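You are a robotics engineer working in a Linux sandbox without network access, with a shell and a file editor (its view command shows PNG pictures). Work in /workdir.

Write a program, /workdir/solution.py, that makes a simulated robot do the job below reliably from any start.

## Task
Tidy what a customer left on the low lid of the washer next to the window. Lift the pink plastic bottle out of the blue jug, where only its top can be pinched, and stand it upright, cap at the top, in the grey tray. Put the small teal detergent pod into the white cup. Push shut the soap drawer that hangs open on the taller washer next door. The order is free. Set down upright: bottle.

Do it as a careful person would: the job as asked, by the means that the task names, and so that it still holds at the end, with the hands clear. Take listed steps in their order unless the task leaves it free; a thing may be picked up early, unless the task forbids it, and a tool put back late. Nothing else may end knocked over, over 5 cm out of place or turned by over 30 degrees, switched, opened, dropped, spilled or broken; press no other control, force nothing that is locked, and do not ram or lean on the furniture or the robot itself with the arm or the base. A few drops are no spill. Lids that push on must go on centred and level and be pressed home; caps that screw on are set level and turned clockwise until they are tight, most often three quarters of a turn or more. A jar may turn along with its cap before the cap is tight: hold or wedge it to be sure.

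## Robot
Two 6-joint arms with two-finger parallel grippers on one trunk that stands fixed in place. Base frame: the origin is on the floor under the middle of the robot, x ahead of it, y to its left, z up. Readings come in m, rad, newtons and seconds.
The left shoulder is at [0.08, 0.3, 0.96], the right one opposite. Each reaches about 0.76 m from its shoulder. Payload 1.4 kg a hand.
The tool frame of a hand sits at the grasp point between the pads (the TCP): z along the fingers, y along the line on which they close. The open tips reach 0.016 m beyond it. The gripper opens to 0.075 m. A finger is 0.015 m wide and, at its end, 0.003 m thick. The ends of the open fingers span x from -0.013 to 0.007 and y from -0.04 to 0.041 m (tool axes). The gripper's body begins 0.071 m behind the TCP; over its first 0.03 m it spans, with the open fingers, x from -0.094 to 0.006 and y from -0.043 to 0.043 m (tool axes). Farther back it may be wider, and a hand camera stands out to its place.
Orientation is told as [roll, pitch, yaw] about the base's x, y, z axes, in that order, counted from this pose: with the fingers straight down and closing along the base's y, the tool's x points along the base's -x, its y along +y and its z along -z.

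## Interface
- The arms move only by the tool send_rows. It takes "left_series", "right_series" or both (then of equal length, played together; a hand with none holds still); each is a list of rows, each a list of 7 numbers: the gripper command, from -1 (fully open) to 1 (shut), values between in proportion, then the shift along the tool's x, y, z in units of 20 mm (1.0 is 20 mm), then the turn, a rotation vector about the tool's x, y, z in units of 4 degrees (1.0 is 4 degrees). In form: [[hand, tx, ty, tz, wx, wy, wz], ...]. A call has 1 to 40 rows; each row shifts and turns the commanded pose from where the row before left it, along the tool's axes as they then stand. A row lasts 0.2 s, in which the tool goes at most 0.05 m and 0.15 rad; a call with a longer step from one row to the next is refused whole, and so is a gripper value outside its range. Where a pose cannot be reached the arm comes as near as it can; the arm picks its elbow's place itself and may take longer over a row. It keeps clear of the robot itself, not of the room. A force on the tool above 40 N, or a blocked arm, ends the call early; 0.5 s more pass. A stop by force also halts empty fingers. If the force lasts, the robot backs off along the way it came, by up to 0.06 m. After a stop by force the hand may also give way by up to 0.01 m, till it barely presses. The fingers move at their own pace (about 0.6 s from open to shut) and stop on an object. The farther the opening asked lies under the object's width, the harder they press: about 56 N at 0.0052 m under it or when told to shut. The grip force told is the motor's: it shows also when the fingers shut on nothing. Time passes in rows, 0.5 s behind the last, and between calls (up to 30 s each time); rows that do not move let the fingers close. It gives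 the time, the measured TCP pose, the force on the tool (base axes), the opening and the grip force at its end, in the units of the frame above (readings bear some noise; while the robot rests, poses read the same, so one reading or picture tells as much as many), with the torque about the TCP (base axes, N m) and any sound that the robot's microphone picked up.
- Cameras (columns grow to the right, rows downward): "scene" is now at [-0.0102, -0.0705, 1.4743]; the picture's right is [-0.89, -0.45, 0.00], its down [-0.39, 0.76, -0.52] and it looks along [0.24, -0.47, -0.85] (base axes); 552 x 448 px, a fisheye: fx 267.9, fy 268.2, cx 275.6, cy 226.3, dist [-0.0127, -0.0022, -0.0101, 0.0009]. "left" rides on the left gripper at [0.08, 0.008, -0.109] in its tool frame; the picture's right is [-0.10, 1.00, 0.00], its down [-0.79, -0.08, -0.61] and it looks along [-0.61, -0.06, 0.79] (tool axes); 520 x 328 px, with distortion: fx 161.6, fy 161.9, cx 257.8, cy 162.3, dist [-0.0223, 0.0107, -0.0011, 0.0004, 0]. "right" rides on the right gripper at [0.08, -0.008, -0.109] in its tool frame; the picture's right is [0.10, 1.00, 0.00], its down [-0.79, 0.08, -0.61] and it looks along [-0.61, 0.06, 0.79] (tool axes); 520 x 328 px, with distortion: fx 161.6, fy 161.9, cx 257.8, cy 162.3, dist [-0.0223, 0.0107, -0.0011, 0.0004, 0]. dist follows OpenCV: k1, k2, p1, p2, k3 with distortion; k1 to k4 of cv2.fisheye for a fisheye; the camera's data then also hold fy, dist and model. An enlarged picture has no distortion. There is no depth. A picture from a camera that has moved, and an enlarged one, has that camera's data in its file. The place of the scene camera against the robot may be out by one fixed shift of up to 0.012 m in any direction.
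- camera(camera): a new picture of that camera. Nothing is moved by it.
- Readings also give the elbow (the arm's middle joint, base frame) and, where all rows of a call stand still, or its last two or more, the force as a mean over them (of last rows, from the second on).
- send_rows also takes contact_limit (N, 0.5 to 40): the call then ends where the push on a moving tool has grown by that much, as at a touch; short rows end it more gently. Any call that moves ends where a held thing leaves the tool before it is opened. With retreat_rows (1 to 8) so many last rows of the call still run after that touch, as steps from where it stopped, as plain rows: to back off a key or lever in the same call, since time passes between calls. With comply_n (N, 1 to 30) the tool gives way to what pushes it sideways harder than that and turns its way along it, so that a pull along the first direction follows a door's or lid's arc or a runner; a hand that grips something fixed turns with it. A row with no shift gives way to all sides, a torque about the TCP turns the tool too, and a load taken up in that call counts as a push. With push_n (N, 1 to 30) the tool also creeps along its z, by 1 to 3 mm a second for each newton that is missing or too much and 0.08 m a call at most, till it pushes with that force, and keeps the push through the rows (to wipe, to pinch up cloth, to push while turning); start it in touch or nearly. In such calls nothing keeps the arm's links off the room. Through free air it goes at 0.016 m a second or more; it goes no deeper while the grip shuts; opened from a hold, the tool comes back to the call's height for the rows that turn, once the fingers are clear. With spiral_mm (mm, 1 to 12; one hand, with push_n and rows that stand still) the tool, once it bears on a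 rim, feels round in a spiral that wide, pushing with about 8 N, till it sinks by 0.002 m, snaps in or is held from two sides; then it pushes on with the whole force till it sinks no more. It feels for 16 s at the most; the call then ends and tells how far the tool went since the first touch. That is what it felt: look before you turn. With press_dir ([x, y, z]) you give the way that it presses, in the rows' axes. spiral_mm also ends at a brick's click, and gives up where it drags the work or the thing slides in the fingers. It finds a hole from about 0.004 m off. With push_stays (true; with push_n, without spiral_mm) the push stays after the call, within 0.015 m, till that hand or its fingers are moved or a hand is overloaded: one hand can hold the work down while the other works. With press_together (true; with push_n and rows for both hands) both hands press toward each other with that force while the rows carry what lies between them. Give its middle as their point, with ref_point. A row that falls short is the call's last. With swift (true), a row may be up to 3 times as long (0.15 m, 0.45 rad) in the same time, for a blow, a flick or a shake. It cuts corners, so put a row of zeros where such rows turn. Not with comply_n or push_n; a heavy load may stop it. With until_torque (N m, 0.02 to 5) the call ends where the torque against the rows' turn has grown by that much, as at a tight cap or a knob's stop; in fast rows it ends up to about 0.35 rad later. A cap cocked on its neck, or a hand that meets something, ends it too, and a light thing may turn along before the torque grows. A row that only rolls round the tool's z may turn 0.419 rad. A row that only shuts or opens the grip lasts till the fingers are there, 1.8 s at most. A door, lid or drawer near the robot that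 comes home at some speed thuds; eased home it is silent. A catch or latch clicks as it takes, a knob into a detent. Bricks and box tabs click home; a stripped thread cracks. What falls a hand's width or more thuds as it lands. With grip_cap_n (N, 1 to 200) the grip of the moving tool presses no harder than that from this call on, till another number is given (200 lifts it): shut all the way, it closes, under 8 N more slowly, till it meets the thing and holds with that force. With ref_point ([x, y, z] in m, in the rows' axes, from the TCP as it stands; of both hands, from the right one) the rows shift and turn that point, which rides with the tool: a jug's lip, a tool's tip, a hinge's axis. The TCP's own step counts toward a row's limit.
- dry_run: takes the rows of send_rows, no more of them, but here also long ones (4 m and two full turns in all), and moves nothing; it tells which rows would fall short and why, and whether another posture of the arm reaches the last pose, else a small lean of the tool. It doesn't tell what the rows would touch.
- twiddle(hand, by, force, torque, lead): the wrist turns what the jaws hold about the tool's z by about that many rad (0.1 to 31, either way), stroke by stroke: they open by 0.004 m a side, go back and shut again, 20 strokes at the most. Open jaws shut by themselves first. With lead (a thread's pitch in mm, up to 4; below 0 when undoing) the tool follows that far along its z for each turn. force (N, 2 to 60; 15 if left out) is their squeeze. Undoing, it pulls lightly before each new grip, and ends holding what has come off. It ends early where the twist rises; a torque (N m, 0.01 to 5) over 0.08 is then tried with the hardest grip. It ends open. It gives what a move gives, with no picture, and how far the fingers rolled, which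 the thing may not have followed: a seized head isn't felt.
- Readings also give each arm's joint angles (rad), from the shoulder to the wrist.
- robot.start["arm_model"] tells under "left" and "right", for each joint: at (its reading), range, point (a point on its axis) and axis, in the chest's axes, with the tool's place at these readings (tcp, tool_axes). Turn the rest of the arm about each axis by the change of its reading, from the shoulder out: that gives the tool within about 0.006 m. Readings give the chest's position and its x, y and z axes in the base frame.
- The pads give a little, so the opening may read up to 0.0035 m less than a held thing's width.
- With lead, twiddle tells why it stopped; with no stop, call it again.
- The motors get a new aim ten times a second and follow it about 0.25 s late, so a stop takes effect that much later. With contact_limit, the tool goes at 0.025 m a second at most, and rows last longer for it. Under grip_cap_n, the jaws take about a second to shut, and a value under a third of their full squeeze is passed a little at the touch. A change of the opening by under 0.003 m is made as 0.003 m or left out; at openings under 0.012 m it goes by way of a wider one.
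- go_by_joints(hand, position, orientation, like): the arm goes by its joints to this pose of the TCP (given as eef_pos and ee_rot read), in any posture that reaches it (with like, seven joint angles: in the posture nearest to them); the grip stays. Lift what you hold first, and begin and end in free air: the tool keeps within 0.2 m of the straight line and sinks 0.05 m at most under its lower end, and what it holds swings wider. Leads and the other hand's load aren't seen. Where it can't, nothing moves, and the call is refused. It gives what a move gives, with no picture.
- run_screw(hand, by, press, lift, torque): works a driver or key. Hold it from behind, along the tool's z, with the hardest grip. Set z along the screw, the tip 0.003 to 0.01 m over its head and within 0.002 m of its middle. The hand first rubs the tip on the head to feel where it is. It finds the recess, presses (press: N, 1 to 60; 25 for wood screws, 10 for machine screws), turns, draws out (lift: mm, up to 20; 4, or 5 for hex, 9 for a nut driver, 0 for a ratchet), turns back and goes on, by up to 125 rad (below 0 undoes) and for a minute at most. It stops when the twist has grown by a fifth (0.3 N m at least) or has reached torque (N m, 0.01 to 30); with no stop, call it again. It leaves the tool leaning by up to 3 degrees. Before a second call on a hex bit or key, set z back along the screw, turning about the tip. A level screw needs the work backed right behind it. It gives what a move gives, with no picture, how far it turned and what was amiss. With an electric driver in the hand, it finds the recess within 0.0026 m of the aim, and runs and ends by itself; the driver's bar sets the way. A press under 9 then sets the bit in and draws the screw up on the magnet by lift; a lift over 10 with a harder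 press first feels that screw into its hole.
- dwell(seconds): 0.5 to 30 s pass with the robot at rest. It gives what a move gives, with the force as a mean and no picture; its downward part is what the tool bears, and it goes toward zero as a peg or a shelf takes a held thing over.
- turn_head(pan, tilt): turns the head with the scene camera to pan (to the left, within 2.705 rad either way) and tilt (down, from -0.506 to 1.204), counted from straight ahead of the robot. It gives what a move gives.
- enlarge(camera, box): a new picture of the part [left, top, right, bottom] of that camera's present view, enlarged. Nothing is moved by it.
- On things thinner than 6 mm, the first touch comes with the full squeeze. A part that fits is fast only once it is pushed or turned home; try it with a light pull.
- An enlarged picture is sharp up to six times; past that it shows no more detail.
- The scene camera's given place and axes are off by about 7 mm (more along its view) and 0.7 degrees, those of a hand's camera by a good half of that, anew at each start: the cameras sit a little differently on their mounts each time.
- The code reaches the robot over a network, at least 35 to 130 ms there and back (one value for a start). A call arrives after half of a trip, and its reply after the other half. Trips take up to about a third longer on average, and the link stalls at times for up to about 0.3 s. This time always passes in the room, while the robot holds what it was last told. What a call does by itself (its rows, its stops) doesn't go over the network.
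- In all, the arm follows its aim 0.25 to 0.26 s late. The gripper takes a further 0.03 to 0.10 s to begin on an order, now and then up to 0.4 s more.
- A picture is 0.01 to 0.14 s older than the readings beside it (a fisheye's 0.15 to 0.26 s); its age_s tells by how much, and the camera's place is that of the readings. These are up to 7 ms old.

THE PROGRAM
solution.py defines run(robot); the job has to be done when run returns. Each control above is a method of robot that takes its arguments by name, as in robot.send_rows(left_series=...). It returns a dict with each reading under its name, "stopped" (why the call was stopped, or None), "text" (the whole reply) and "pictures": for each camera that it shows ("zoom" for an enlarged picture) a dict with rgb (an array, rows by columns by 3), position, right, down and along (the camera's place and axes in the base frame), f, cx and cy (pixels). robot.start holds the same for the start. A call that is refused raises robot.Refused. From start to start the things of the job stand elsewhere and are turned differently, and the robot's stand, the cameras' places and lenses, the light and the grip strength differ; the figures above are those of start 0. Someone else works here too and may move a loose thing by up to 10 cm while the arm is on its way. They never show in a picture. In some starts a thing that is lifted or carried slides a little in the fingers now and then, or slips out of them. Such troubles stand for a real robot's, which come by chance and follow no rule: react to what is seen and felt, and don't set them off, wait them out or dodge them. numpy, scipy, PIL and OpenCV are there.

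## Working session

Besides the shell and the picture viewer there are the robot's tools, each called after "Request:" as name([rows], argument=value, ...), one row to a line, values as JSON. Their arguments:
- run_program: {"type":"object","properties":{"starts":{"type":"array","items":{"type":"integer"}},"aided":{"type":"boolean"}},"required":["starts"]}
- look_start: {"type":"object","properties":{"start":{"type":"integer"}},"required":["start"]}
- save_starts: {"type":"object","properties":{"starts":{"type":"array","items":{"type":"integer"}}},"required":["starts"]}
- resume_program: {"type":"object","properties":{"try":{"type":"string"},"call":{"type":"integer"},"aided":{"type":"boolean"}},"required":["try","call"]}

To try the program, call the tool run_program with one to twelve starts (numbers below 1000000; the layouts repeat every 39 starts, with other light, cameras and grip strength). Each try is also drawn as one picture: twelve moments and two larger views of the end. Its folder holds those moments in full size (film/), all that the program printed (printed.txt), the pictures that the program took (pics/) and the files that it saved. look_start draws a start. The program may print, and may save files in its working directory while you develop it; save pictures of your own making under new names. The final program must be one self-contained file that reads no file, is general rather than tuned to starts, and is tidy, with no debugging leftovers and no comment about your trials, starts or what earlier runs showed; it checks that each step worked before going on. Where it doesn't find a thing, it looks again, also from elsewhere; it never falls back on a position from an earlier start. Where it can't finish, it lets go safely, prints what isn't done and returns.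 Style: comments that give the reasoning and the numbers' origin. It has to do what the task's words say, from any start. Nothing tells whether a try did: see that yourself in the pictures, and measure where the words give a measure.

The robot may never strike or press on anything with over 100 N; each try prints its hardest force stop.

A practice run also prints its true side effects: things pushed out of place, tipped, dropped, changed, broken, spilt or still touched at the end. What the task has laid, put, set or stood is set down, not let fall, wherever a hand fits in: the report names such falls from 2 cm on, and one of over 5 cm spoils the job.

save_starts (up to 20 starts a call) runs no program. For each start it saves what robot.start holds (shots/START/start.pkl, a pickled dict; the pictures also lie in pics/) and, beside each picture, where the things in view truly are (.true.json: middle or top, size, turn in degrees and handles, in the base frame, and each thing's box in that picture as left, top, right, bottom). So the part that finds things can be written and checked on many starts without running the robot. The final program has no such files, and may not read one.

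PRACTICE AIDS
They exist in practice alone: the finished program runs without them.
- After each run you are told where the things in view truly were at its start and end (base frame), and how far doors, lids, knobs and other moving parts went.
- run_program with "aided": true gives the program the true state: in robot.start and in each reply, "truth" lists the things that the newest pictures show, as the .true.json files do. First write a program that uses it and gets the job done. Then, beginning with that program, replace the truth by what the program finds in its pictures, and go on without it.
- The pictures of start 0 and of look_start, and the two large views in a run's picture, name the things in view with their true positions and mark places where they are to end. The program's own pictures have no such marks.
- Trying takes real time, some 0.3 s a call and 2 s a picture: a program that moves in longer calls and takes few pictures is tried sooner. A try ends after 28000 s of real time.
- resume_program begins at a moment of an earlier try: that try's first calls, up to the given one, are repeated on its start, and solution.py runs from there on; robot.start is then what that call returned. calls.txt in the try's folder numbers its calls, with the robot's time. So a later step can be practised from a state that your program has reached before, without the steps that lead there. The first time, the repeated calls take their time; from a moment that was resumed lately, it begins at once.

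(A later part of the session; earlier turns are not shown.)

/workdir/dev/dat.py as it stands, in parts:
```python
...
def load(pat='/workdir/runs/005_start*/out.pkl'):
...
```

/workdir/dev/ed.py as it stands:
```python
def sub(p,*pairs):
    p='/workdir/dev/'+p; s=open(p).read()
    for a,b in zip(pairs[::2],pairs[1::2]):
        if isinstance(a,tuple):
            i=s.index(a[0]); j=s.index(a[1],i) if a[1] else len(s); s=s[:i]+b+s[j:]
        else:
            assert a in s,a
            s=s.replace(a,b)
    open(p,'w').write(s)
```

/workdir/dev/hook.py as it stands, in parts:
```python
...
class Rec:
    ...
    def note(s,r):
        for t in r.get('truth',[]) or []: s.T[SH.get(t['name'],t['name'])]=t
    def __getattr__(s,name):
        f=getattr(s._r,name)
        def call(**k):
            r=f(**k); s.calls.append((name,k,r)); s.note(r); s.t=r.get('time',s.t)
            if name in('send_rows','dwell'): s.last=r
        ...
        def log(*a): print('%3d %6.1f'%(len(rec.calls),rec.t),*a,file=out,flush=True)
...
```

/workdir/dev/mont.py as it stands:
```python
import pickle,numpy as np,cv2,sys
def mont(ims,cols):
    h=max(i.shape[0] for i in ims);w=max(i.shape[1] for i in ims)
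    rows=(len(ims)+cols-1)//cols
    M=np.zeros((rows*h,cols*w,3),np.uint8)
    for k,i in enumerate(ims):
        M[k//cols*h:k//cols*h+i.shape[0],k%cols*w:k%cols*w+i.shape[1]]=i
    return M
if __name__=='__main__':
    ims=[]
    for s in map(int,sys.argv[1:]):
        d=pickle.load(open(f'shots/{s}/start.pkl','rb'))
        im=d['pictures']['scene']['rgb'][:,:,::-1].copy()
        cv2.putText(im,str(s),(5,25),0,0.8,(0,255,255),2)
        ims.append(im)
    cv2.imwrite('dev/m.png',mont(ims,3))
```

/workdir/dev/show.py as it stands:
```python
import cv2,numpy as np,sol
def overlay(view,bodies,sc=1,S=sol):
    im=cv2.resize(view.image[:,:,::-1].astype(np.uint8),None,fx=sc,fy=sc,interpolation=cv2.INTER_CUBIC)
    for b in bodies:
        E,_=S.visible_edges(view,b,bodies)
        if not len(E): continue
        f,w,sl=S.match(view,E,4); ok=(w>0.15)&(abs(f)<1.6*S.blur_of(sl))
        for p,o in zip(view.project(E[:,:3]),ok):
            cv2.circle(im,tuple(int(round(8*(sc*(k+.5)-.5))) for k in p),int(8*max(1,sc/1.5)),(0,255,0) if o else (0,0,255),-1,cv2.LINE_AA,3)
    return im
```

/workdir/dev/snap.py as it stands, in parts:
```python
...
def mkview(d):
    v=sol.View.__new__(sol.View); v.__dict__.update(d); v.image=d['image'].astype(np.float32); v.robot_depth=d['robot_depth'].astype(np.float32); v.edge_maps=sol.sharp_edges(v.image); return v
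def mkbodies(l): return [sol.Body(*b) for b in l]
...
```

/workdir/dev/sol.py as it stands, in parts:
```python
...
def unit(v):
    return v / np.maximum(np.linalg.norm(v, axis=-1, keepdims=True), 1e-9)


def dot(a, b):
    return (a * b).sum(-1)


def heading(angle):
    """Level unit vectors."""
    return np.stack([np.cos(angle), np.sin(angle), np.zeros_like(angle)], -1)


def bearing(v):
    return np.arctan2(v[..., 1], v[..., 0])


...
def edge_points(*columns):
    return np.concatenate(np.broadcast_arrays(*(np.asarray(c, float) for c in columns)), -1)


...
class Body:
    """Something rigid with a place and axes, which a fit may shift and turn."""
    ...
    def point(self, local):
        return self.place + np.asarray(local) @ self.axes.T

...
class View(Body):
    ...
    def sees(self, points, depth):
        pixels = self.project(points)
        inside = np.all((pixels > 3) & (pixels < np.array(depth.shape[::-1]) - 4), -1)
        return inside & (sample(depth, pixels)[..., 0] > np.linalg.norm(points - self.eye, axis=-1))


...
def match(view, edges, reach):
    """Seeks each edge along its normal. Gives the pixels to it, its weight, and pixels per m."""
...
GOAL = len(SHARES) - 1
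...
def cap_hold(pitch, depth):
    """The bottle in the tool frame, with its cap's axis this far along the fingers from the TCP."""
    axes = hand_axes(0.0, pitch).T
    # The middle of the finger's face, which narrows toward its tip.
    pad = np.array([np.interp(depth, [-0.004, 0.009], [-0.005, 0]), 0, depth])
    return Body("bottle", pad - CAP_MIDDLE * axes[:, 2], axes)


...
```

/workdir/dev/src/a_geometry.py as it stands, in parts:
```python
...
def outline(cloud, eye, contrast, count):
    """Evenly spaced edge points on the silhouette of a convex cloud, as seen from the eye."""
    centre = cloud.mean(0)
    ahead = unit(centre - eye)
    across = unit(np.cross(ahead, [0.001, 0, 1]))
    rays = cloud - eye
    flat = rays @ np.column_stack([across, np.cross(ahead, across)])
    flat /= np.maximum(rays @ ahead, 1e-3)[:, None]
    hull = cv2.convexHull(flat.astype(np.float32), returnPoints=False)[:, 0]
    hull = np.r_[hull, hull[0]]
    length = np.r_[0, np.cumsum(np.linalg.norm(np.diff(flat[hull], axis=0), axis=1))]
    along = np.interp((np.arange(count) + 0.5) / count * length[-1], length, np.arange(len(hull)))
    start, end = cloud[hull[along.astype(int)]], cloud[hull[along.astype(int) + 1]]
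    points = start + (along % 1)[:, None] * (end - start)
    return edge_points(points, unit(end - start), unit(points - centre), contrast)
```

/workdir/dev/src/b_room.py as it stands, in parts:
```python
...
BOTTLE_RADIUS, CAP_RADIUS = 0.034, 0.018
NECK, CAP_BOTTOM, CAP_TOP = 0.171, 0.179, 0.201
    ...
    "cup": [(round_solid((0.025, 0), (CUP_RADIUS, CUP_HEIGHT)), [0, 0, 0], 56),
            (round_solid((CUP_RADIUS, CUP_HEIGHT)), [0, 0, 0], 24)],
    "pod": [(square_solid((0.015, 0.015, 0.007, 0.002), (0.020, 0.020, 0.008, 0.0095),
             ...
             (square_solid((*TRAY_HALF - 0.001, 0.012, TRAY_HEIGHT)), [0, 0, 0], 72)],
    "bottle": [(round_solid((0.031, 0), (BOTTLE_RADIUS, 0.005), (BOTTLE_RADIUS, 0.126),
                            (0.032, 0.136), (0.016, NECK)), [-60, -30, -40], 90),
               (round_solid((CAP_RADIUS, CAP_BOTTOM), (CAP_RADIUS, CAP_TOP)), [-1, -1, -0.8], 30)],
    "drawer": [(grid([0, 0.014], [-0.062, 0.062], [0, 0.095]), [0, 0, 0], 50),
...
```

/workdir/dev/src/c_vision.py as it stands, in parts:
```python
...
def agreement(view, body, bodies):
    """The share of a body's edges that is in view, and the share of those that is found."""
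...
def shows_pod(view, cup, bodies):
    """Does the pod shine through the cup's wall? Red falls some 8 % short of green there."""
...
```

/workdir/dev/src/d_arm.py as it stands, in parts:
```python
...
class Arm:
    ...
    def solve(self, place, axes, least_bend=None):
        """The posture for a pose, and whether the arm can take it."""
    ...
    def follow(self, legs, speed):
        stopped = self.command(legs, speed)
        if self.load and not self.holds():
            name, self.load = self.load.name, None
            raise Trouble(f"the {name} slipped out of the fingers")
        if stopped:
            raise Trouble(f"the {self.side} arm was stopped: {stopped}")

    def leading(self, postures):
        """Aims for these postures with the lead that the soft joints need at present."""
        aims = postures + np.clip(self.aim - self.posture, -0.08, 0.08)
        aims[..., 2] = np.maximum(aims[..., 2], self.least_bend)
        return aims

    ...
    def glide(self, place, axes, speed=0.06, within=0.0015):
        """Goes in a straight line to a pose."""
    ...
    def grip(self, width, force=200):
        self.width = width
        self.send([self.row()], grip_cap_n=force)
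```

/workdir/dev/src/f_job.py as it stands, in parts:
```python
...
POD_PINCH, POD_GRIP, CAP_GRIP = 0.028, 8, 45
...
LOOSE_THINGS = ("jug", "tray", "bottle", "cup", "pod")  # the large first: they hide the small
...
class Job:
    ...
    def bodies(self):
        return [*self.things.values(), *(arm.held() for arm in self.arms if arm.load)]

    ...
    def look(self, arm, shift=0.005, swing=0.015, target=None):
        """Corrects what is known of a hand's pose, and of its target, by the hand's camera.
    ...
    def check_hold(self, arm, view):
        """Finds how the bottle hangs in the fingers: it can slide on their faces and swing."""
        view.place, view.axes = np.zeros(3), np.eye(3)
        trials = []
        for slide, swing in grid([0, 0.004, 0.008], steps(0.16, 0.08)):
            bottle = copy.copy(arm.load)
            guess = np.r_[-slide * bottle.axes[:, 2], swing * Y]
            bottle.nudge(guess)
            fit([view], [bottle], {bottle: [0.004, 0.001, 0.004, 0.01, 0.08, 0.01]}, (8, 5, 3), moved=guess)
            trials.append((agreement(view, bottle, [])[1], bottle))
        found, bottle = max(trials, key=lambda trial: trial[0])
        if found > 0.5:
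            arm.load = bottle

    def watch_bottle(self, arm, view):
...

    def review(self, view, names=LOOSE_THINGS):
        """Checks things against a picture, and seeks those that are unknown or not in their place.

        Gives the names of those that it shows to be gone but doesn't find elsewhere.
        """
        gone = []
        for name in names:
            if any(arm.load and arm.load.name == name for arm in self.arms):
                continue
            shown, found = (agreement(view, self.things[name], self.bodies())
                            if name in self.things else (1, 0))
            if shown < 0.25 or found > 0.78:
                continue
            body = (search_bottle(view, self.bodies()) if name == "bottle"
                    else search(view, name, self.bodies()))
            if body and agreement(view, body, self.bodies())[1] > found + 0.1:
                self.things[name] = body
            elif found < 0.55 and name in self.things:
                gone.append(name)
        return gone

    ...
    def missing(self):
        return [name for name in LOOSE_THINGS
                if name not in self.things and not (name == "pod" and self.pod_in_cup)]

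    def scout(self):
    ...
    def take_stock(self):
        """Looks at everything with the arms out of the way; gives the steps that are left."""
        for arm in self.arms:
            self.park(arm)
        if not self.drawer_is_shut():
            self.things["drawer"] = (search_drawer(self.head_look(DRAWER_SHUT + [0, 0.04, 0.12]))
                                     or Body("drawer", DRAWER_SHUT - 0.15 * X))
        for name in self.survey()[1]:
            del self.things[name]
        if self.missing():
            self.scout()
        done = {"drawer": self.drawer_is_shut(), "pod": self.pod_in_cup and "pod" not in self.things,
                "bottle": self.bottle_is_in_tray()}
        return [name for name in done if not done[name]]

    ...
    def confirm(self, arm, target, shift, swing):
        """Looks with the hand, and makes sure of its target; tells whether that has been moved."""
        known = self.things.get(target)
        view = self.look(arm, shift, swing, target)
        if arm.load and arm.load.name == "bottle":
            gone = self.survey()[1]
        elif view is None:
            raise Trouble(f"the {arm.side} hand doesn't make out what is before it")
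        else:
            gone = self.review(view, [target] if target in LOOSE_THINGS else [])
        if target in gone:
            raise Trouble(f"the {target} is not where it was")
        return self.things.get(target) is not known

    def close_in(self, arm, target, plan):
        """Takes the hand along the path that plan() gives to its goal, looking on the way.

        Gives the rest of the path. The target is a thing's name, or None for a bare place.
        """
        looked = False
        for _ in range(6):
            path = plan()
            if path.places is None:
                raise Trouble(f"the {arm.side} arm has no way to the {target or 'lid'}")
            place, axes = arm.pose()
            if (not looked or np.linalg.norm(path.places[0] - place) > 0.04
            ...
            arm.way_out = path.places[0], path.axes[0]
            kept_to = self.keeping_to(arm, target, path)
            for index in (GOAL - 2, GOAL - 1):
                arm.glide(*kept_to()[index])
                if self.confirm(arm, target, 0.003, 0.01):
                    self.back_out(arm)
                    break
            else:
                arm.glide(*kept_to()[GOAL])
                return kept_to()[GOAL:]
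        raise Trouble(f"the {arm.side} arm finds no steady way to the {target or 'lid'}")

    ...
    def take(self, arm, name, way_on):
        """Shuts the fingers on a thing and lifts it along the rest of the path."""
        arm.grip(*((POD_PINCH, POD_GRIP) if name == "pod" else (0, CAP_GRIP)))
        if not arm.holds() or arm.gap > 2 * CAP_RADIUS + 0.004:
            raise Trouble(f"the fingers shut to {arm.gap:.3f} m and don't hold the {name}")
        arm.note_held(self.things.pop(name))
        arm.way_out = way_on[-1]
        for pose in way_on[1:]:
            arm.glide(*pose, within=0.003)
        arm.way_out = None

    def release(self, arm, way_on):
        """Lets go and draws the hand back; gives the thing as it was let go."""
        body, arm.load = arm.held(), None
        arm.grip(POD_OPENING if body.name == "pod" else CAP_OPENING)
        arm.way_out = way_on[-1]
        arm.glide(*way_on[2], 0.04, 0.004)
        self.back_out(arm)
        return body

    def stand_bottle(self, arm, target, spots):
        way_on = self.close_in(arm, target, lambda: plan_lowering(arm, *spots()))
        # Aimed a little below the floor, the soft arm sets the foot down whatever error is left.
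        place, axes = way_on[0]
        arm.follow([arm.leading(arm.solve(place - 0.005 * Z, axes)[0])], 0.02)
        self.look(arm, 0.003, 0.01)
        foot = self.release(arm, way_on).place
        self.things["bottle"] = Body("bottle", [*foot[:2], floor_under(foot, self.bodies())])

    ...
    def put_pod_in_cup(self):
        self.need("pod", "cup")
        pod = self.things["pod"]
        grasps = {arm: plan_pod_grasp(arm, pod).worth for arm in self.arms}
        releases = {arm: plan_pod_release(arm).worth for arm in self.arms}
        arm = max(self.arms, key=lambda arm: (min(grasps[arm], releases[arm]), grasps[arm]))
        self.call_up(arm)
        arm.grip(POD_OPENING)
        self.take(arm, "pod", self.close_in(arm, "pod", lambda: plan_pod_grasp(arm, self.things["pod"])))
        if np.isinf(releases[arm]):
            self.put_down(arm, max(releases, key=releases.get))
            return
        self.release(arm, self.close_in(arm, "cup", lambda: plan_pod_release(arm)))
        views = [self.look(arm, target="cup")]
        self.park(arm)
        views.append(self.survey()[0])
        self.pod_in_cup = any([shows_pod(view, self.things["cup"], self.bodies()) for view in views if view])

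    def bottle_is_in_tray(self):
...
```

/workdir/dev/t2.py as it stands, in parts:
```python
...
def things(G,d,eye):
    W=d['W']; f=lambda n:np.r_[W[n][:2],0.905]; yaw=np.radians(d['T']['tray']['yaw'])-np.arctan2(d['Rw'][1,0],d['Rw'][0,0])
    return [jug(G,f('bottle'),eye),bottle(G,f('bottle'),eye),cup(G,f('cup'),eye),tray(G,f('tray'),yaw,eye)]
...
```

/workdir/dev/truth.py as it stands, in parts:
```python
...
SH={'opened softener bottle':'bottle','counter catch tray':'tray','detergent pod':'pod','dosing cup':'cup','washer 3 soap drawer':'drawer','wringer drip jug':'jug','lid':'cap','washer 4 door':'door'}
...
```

```bash
cd /workdir; grep -E 'shows_pod|search|!!' runs/011_start25/log.txt | cut -c1-120; sed -n '/== move_bottle/,$p' runs/011_start25/log.txt | grep -v search | sed 's/  */ /g' | cut -c1-190
```

```text
  6   11.6    search_drawer ('open 100.1', (1.0, np.float32(0.81740296)))
  8   13.7    search jug ok 0.73 [ 0.122 -0.003  0.905]
  8   13.7    search tray ok 0.84 [0.107 0.206 0.905]
  8   13.7    search_bottle  ok 0.92 [ 0.123 -0.004  0.909]
  8   13.7    search cup ok 0.60 [ 0.129 -0.115  0.905]
  8   13.7    search pod ok 1.01 [ 0.033 -0.064  0.905]
 39   80.2    search_drawer ('open -0.1', (1.0, np.float32(0.87210596)))
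 59  104.0    search pod ok 0.64 [ 0.023 -0.068  0.905]
 78  126.5    search cup ok 0.66 [ 0.13  -0.115  0.905]
 83  130.7    search cup ok 0.68 [ 0.132 -0.114  0.905]
 92  144.0    search pod NONE 0.17 [0.037 0.133 0.909]
 92  144.0    shows_pod (np.True_, np.float64(0.08702004961669445))
 92  144.0    shows_pod (np.True_, np.float64(0.0899157080799341))
 93  144.0    search pod NONE 0.15 [0.038 0.13  0.909]
 96  152.9    search pod NONE 0.15 [0.038 0.132 0.909]
101  158.3    search bottle NONE None
101  158.3    search_bottle  NONE None
104  160.8    search bottle NONE None
104  160.8    search_bottle  NONE None
130  184.8    search jug ok 1.03 [ 0.114 -0.006  0.905]
130  184.8    search pod NONE 0.15 [0.038 0.131 0.909]
134  194.8    search pod NONE 0.15 [0.038 0.132 0.909]
136  194.8    search pod NONE 0.14 [0.038 0.132 0.909]
145  204.1    search tray NONE 0.58 [0.053 0.189 0.905]
145  204.1    search pod NONE 0.17 [ 0.025 -0.285  0.905]
154  216.7    search tray NONE 0.56 [0.021 0.219 0.905]
154  216.7    search pod NONE 0.19 [ 0.028 -0.269  0.905]
170  241.2    search bottle ok 0.72 [0.107 0.208 0.909]
170  241.2    search_bottle  ok 0.72 [0.107 0.208 0.909]
170  241.2    search pod NONE 0.17 [0.037 0.133 0.909]
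 93 144.0 == move_bottle
 94 147.2 grip right n1 at [-0.253 -0.263 1.004] p41 b1.97 err lead [-3 1 -2] F [-0. -0. 1.] gap 0.0597 0.0
 95 152.9 travel right n1 at [ 0.037 -0.027 1.092] p89 b1.75 err [-2. -2. -2.4] lead [2 2 2] F [-4. -2. -1.] gap 0.0597 0.1
 96 152.9 #21 head draw 56/73 open -0; jug 55/92 e[-1 2 0]; tray 100/90 e[1 2 0]; bott 27/80 e[0 1 1]; wash 45/96
 97 152.9 look right (0.008, 0.025, 'bottle') 0.88 d [-1.2 -1.5 -1.3] [-0.1 -0.2 0.3] off [ 0.2 0.8 -1.4 5.4 -0.8 -2.3] [ 23 -10 -10]
 97 152.9 #22 right jug 47/77 e[-1 2 0]; tray 40/89 e[1 2 0]; bott 36/91 e[0 1 1]; cup 15/26 e[ 0 1 -1]; wash 19/99
100 158.3 glide right n3 at [ 0.096 -0.011 1.093] p90 b1.45 err [ 0.3 0.2 -0.9] lead [ 0 3 -6] F [-1. -1. 0.] gap 0.0597 0.0
101 158.3 look right (0.003, 0.01, 'bottle') 0.91 d [-0.2 0.8 0.1] [0.1 0. 0. ] off [ 0.2 0.8 -1.4 5.4 -0.9 -2.3] [ 23 -9 -10]
101 158.3 #23 right jug 43/100 e[-1 2 0]; tray 24/91 e[1 2 0]; bott 34/75 e[2 1 1]; wash 14/98
103 160.8 glide right n2 at [ 0.12 -0.005 1.093] p90 b1.33 err [ 0.7 -0.3 -0.9] lead [ 1 2 -4] F [-0. -0. -1.] gap 0.0597 0.0
104 160.8 look right (0.003, 0.01, 'bottle') 0.88 d [-0.2 1.8 0.3] [-0.2 0. -0. ] off [ 0.3 0.8 -1.4 5.4 -0.9 -2.3] [23 -9 -9]
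104 160.8 #24 right jug 43/88 e[-1 2 0]; tray 18/91 e[1 2 0]; bott 33/69 e[2 1 1]; wash 12/96
106 163.3 glide right n2 at [ 0.129 -0.002 1.095] p90 b1.28 err [-0.3 0.1 1.2] lead [ 2 0 -6] F [-3. -0. 1.] gap 0.0597 0.1
107 164.8 grip right n1 at [ 0.129 -0.002 1.095] p90 b1.28 err lead [ 2 0 -6] F [-1. 0. 0.] gap 0.0342 42.4
114 170.4 glide right n7 at [ 0.129 -0.002 1.102] p89 b1.23 err [ 0.1 0.1 -7.1] lead [-3 -1 41] F [ 2. 1. -3.] gap 0.0342 42.2
121 176.8 glide right n7 at [ 0.127 -0.003 1.138] p88 b1.10 err [-2.4 -0.4 -8.7] lead [-4 -1 45] F [ 1. -0. -3.] gap 0.0342 42.9
125 181.1 glide right n4 at [ 0.129 -0.003 1.189] p89 b0.87 err [-0.2 -0.8 -2.5] lead [-1 0 30] F [8. 2. 2.] gap 0.0342 42.1
128 184.8 glide right n3 at [ 0.128 -0.002 1.243] p89 b0.50 err [-1.1 0.1 -1.4] lead [-2 -1 29] F [-7. -3. -7.] gap 0.0342 42.1
129 184.8 look right (0.005, 0.015, None) 0.88 d [0. 0. 0.] [0. 0. 0.] off [ 0.3 0.8 -1.4 5.4 -0.9 -2.3] [23 -9 -9] load [-3.2 -0.2 -2.5] [ 3.9 -0.1]
129 184.8 #25 right 
130 184.8 watch d [-0.4 1.4 1.5] [-0. 0.1 0.2] tilt 4.6 true 1
130 184.8 #26 head draw 56/76 open -0; jug 80/98 e[0 1 0]; tray 100/91 e[1 2 0]; cup 100/90 e[ 0 1 -1]; bott 50/77 e[0 3 3]; wash 34/95
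130 184.8 == stand_bottle
133 194.8 travel right n3 at [0.095 0.203 1.178] p93 b0.64 err [ 0.4 0.1 -3.5] lead [-5 1 34] F [ 3. 0. -0.] gap 0.0342 41.7
134 194.8 watch d [ 0.6 -4.6 -0.4] [ 0. -0.2 0.4] tilt 0.9 true 3
134 194.8 #27 head draw 56/77 open -0; tray 68/83 e[1 2 0]; bott 42/86 e[-1 2 6]; wash 21/93
135 194.8 look right (0.008, 0.025, 'tray') 0.86 d [0. 0. 0.] [0. 0. 0.] off [ 0.3 0.5 -1.2 5.2 -0.8 -1.7] [ 24 -12 -10] load [-3.6 -0.5 -0.4] [ 5.6 -0.1]
135 194.8 #28 right bott 5/77 e[-2 1 6]
136 194.8 watch d [ 0.5 -0.9 0.5] [ 0. -0.4 0.6] tilt 2.2 true 3
136 194.8 #29 head draw 56/80 open -0; tray 68/83 e[1 2 0]; bott 45/83 e[-1 1 7]; wash 22/93
143 204.1 glide right n7 at [0.084 0.199 1.118] p94 b1.01 err [-1.5 -0.4 -7.3] lead [-5 -2 46] F [ 4. 1. -2.] gap 0.0342 42.1
144 204.1 look right (0.003, 0.01, 'tray') 0.86 d [ 0.2 -0.2 -2.6] [-0. 1. -0.] off [ 0.2 0.6 -1.2 5.8 -0.8 -1. ] [ 25 -13 -9] load [-4. -0.5 1.7] [ 7. -0.1]
144 204.1 #30 right bott 7/92 e[-5 -1 5]; wash 11/78
145 204.1 watch d [0. 0. 0.] [0. 0. 0.] tilt 4.3 true 3
145 204.1 #31 head draw 56/74 open -0; jug 7/100 e[0 1 0]; tray 47/69 e[1 2 0]; cup 36/96 e[ 0 1 -1]; bott 31/83 e[-5 -1 5]; wash 34/94
152 216.7 glide right n7 at [0.083 0.197 1.1 ] p96 b1.13 err [-0.7 -0.9 -3.2] lead [ 0 1 30] F [-1. -1. -1.] gap 0.0342 42.2
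153 216.7 look right (0.003, 0.01, 'tray') 0.92 d [1.2 2. 0.3] [ 0.1 0.4 -0.8] off [ 0.2 0.6 -1.3 6.2 -0.9 -1.9] [ 25 -10 -7] load [-4.1 -0.3 3.4] [ 8.6 -0.3]
153 216.7 #32 right bott 10/54 e[-4 -1 4]; wash 14/83
154 216.7 watch d [0. 0. 0.] [0. 0. 0.] tilt 2.8 true 6
154 216.7 #33 head draw 56/76 open -0; jug 27/100 e[0 1 0]; tray 44/70 e[1 2 0]; cup 65/90 e[ 0 1 -1]; bott 29/80 e[-4 -1 4]; wash 36/95
161 225.8 glide right n7 at [0.083 0.197 1.099] p99 b1.19 err [0.3 0.3 4.2] lead [-1 0 -9] F [4. 3. 1.] gap 0.0342 42.2
163 227.2 look right (0.003, 0.01) 0.90 d [-0.5 1.9 1.8] [-0.1 -0.2 -0.3] off [ 0.2 0.6 -1.3 6. -0.9 -2.2] [25 -8 -7] load [-3.9 -0.3 5.1] [10.2 -0.3]
163 227.2 #34 right bott 10/69 e[-4 -1 4]; wash 11/89
164 228.8 grip right n1 at [0.081 0.199 1.093] p98 b1.20 err lead [ -1 0 -11] F [4. 2. 0.] gap 0.06 0.1
166 231.6 glide right n2 at [0.054 0.179 1.093] p99 b1.40 err [-1.7 -0.6 1.7] lead [ 0 -2 8] F [ 4. 4. -0.] gap 0.06 0.0
167 233.7 glide right n1 at [0.008 0.147 1.084] p99 b1.71 err [ 1.6 -1.3 -1.8] lead [-2 0 9] F [ 4. 2. -1.] gap 0.06 0.0
169 241.2 travel right n2 at [-0.253 -0.264 1.003] p40 b1.98 err [-0. -0.4 -0. ] lead [-4 1 -2] F [-1. -1. 1.] gap 0.06 0.0
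170 241.2 #35 head draw 56/74 open -0; jug 100/97 e[0 1 0]; tray 85/89 e[1 2 0]; cup 100/90 e[ 0 1 -1]; bott 89/90 e[1 1 1]; wash 50/96
```

View /workdir/runs/011_start25/film.png

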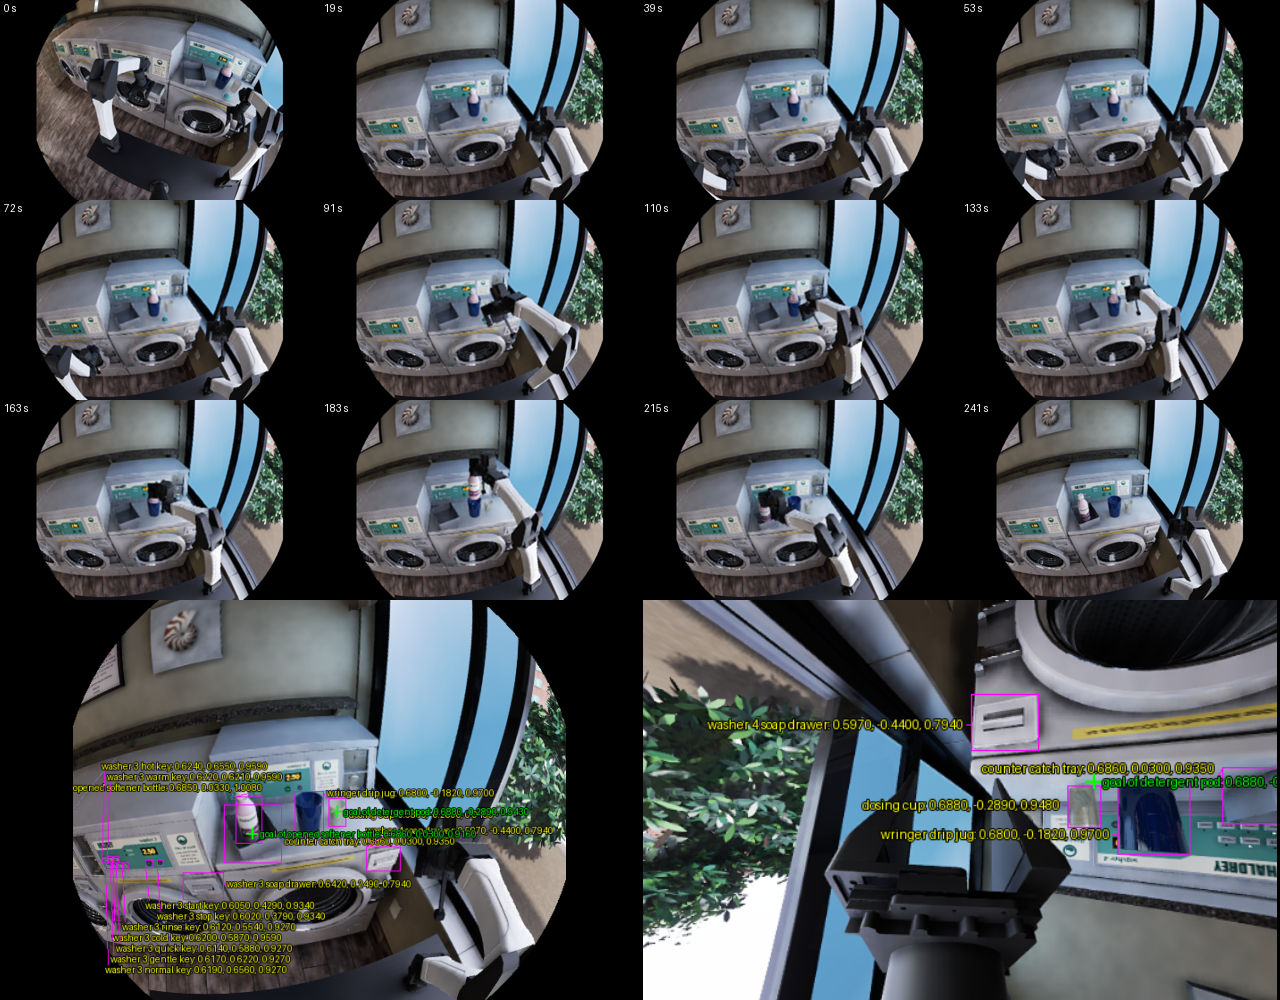

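```bash
cd /workdir/dev; sed -n '/== put_pod/,/== move_b/p' ../runs/011_start25/log.txt | grep -E '#|search' | sed 's/  */ /g' | cut -c1-170 | sed -n 3,9p; cat > u12.py <<'EOF'
import sys,cv2,numpy as np,sol,snap
from sol import *
from mont import mont
from show import overlay
S=snap.load('011_start25'); ims=[]
class R: pass
for i in(24,25,32):
    s=S[i]; v=snap.mkview(s['view']); v.robot_depth[:]=9
    b=[b for b in snap.mkbodies(s['bodies']) if b.name=='bottle'][0]
    if i>24:
        h=cap_hold(np.radians(90),-0.004); b=Body('bottle',v.point(h.place),v.axes@h.axes)
    ims.append(overlay(v,[b],2)[0:460,230:810])
cv2.imwrite('m.png',mont(ims,3))
EOF
python -W ignore u12.py
```

```text
 50 94.1 #11 right draw 100/54 open -0; jug 77/98 e[-1 2 0]; tray 80/81 e[1 2 0]; bott 17/41 e[0 1 1]; cup 65/79 e[ 0 2 -1]; pod 100/97 e[0 2 0]; wash 63/90
 56 101.2 #12 right draw 100/53 open -0; jug 42/88 e[-1 2 0]; tray 69/80 e[1 2 0]; cup 30/83 e[ 0 2 -1]; pod 100/80 e[-2 1 0]; wash 51/93
 59 104.0 #13 right draw 100/60 open -0; jug 28/88 e[-1 2 0]; tray 61/97 e[1 2 0]; cup 24/81 e[ 0 2 -1]; pod 100/65 e[-2 1 0]; wash 47/90
 59 104.0 search pod ok 0.64 [ 0.023 -0.068 0.905]
 70 119.7 #14 head draw 56/72 open -0; jug 82/96 e[-1 2 0]; tray 100/91 e[1 2 0]; bott 34/86 e[0 1 1]; cup 91/83 e[ 0 2 -1]; pod 48/79 e[ 9 1 -2]; wash 45/96
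 71 119.7 #15 right jug 82/88 e[-1 2 0]; tray 39/87 e[1 2 0]; bott 40/77 e[0 1 1]; cup 100/83 e[ 0 2 -1]; wash 19/96
 78 126.5 #16 right jug 90/84 e[-1 2 0]; tray 21/63 e[1 2 0]; bott 32/85 e[0 1 1]; cup 91/74 e[ 1 2 -1]; wash 10/90
```

View /workdir/dev/m.png

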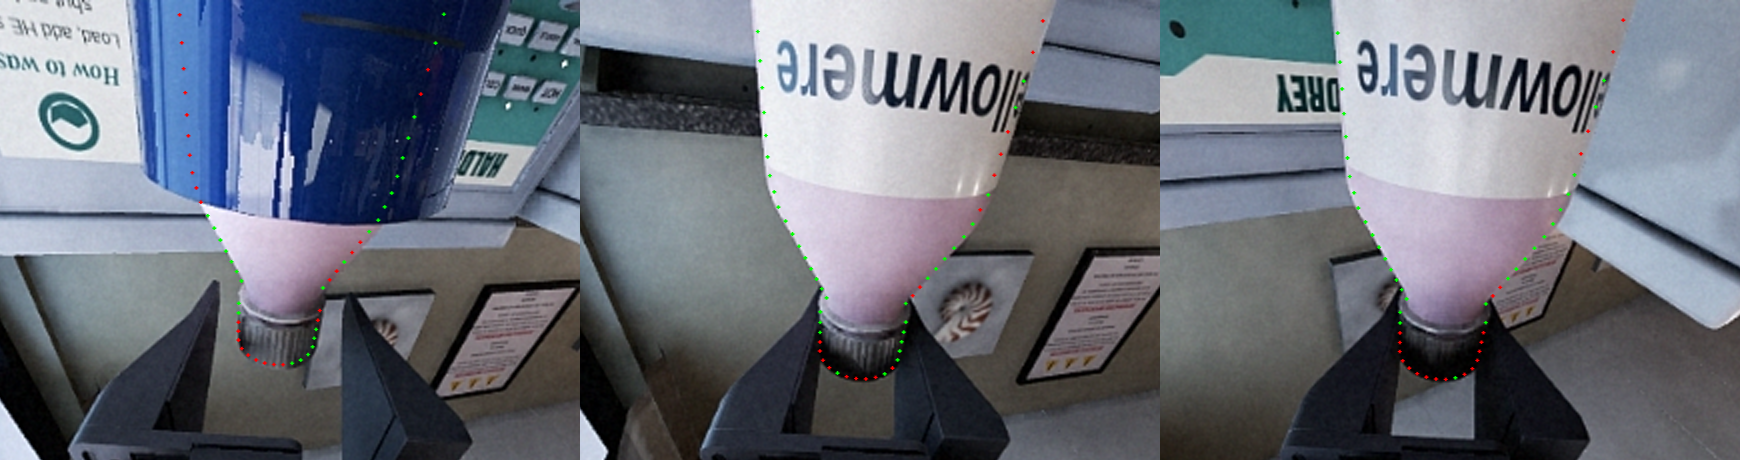

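```bash
cd /workdir/dev; cat > u13.py <<'EOF'
import sys,cv2,numpy as np,sol,snap
from sol import *
np.set_printoptions(precision=1,suppress=True,linewidth=200)
S=snap.load('011_start25'); print(S[25]['T']['bottle'],S[25]['T']['cap'],S[-1]['T']['bottle'],S[-1]['T']['tray'],S[0]['T']['jug'],sep='\n')
H=np.array([.03,.06,.09,.10,.11,.12,.125,.13,.135,.14,.145,.15,.155,.16,.165,.17,.185,.195])
print('      ',1e3*H)
for i in(22,23,24,25,28,30,32,26,35,15,16):
    s=S[i]; v=snap.mkview(s['view']); b=[b for b in snap.mkbodies(s['bodies']) if b.name=='bottle'][0]
    if i in(25,28,30,32):
        h=cap_hold(np.radians(90),-0.004); b=Body('bottle',v.point(h.place),v.axes@h.axes)
    R=np.interp(H,[0,.126,.136,.171,.178,.179],[.034,.034,.032,.016,.016,.018]); out=[]
    for side in(1,-1):
        e=(v.eye-b.place)@b.axes; d=np.hypot(*e[:2]); a=bearing(e)+side*np.arccos(R/d); o=heading(a)
        dR=np.gradient(np.interp(np.r_[H-1e-3,H+1e-3],[0,.126,.136,.171,.178,.179],[.034,.034,.032,.016,.016,.018]).reshape(2,-1),axis=0)[0]/2e-3
        E=edge_points(b.point(R[:,None]*o+H[:,None]*Z),unit(Z+dR[:,None]*o)@b.axes.T,o@b.axes.T,[0,0,0])
        f,w,sl=match(v,E,6 if s['tag']!='head' else 2); ok=v.sees(E[:,:3],np.full(v.image.shape[:2],9,np.float32))&(w>.5)
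        if i in(22,23,24,15,16): ok&=H>.14
        out.append(np.where(ok,R+f/dot(sl,o@b.axes.T),np.nan))
    print('%2d'%i,s['tag'][:3],1e3*np.mean(out,0))
EOF
python -W ignore u13.py
```

```text
{'name': 'opened softener bottle', 'centre': [0.683, -0.181, 1.154], 'size': [0.068, 0.068, 0.198], 'yaw': -94.0, 'tilt': 1, 'foot_top_z': [1.054, 1.254]}
{'name': 'lid', 'centre': [0.685, -0.18, 1.245], 'size': [0.036, 0.036, 0.022], 'yaw': -94.0, 'tilt': 1, 'foot_top_z': [1.234, 1.257]}
{'name': 'opened softener bottle', 'centre': [0.685, 0.033, 1.008], 'size': [0.068, 0.068, 0.198], 'yaw': -72.0, 'tilt': 0, 'foot_top_z': [0.909, 1.107]}
{'name': 'counter catch tray', 'centre': [0.686, 0.03, 0.935], 'size': [0.15, 0.19, 0.06], 'yaw': 105.0, 'tilt': 0, 'foot_top_z': [0.905, 0.965]}
{'name': 'wringer drip jug', 'centre': [0.688, -0.18, 0.97], 'size': [0.096, 0.094, 0.13], 'yaw': -94.0, 'tilt': 0, 'foot_top_z': [0.905, 1.035]}
       [ 30.  60.  90. 100. 110. 120. 125. 130. 135. 140. 145. 150. 155. 160. 165. 170. 185. 195.]
22 rig [ nan  nan  nan  nan  nan  nan  nan  nan  nan  nan 28.  25.2 23.2 20.5 18.2 15.8 18.9 18.5]
23 rig [ nan  nan  nan  nan  nan  nan  nan  nan  nan  nan 28.8 26.4 23.8 21.  19.1 16.7 17.9 20. ]
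24 rig [ nan  nan  nan  nan  nan  nan  nan  nan  nan  nan 29.6 27.1 24.6 22.  18.3 17.2 17.  18.9]
25 rig [ nan  nan  nan 33.9 34.1 35.1 34.6 34.6 33.4 31.5 29.2 26.5 24.1 21.7 19.3 17.2 18.3 17.6]
28 rig [ nan  nan  nan 33.9 34.  35.2 34.4 34.5 33.8 32.  29.4 26.7 24.2 21.6 19.5 17.1 18.8 17.6]
30 rig [ nan  nan  nan 33.9 33.9 35.1 35.  34.6 33.4 31.5 29.8 27.1 24.2 21.9 19.  17.2 16.7 16.1]
32 rig [ nan  nan  nan 33.9 33.9 35.  34.3 34.6 33.3 32.2 29.  26.6 24.  23.7 21.4 17.1 15.9 15.1]
26 hea [32.6 33.5 34.5 34.3 35.4 34.  33.9 33.2 31.7 29.4 27.2 23.9  nan  nan 16.9 16.5 16.1  nan]
35 hea [34.6 34.5 35.1 35.  34.8 34.8 34.5 34.2 33.5 32.5 30.1 27.5 24.9 22.3 19.5 17.8 18.6 18.9]
15 rig [ nan  nan  nan  nan  nan  nan  nan  nan  nan  nan 27.8 25.9 22.9 22.2 18.3 15.8 18.4 18.6]
16 rig [ nan  nan  nan  nan  nan  nan  nan  nan  nan  nan 27.9 25.5 23.  21.7 18.1 15.8 18.6 18.7]
```

```bash
cd /workdir/dev; python - <<'EOF'
from ed import sub
sub('src/a_geometry.py','''np.diff(flat[hull], axis=0)''','''np.diff(unit(rays[hull]), axis=0)''')
sub('src/b_room.py','''(BOTTLE_RADIUS, 0.126),
                            (0.032, 0.136), (0.016, NECK)), [-60, -30, -40], 90),''','''(BOTTLE_RADIUS, 0.130),
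                            (0.0331, 0.136), (0.0312, 0.140), (0.0163, NECK)), [-60, -30, -40], 110),''',
'''[-1, -1, -0.8], 30)''','''[0, 0, 0], 24)''')
sub('src/d_arm.py','''        aims = postures + np.clip(self.aim - self.posture, -0.08, 0.08)
''','''        most = 0.25 if self.load else 0.08  # the full bottle weighs the hand down by some 4 cm
        aims = postures + np.clip(self.aim - self.posture, -most, most)
''')
sub('src/f_job.py','''        if found > 0.5:
            arm.load = bottle
''','''        if found > max(agreement(view, arm.load, [])[1] + 0.1, 0.6):
            arm.load = bottle
''',
'def review(self, view, names=LOOSE_THINGS):','def review(self, view, names=LOOSE_THINGS, enough=0.78):',
'found > 0.78:','found > enough:','elif found < 0.55 and','elif found < 0.5 and',
'else [])\n        if target in gone','else [], 0.5)\n        if target in gone',
'''        """Takes the hand along the path that plan() gives to its goal, looking on the way.

        Gives the rest of the path. The''','''        """Takes the hand along the path that plan() gives, up to just short of its goal.

        Gives the path from the goal on. The''',
'''                arm.glide(*kept_to()[GOAL])
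''','',
'''        arm.grip(*((POD_PINCH''','''        arm.glide(*way_on[0])
        arm.grip(*((POD_PINCH''',
('        # Aimed a little below','        self.look(arm, 0.003, 0.01)\n        foot'),'''        # Aimed a little too low and with no lead, the soft arm sinks till the floor bears the weight.
        place, axes = way_on[0]
        arm.follow([arm.solve(place - 0.005 * Z, axes)[0]], 0.025)
''',
'''        """Lets go and draws the hand back; gives the thing as it was let go."""
''','''        """Lets go and draws the hand back; gives the thing as it was let go."""
        if arm.load.name == "pod":
            arm.glide(*way_on[0])
''',
'''            if any(arm.load and arm.load.name == name for arm in self.arms):
                continue
''','''            if name not in self.things and name not in self.missing():
                continue
''',
'''        return [name for name in LOOSE_THINGS
                if name not in self.things and not (name == "pod" and self.pod_in_cup)]
''','''        known = [body.name for body in self.bodies()] + ["pod"] * self.pod_in_cup
        return [name for name in LOOSE_THINGS if name not in known]
''',
'''"pod": self.pod_in_cup and "pod" not in self.things,
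                "bottle"''','''"pod": self.pod_in_cup,
                "bottle"''',
'''        self.pod_in_cup = any([shows_pod(view, self.things["cup"], self.bodies()) for view in views if view])
''','''        seen = [shows_pod(view, self.things["cup"], self.bodies()) for view in views if view]
        self.pod_in_cup = any(seen) and "pod" not in self.things
''')
sub('hook.py',"""        for t in r.get('truth',[]) or []: s.T[SH.get(t['name'],t['name'])]=t
""","""        for t in r.get('truth',[]) or []:
            n=SH.get(t['name'],t['name']); o=s.T.get(n); s.T[n]=t
            if o and n in('jug','cup','tray') and np.linalg.norm(np.subtract(o['centre'],t['centre']))>0.004: s.log('   TRUTH',n,np.round(1e3*np.subtract(t['centre'],o['centre'])),t.get('tilt'))
            if o and n in('pod','bottle') and abs(o['centre'][2]-t['centre'][2])<0.003 and t['centre'][2]<(0.92 if n=='pod' else 1.011) and np.linalg.norm(np.subtract(o['centre'],t['centre']))>0.008: s.log('   TRUTH',n,np.round(1e3*np.subtract(t['centre'],o['centre'])),t.get('tilt'))
""")
EOF
cat > rep.sh <<'EOF'
# short report of the newest runs: rep.sh prefix
for d in /workdir/runs/$1*; do echo "## $(basename $d): $(tr '\n' ' ' < $d/printed.txt | cut -c1-${2:-400})"; grep -E 'TRUTH|text:|Traceback|Error' $d/log.txt | grep -v 'changed by as much' | sed 's/  */ /g' | cut -c1-130 | head -${3:-8}; done
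EOF
python build.py dev; OMP_NUM_THREADS=1 python -W ignore fake.py 25 18
```

```text
25 107s  52 calls cpu  4 low 0.028 right close_in bottle  tilt  0 []; 
18 142s  70 calls cpu  8 low 0.028 left close_in bottle   tilt  6 []; 
```

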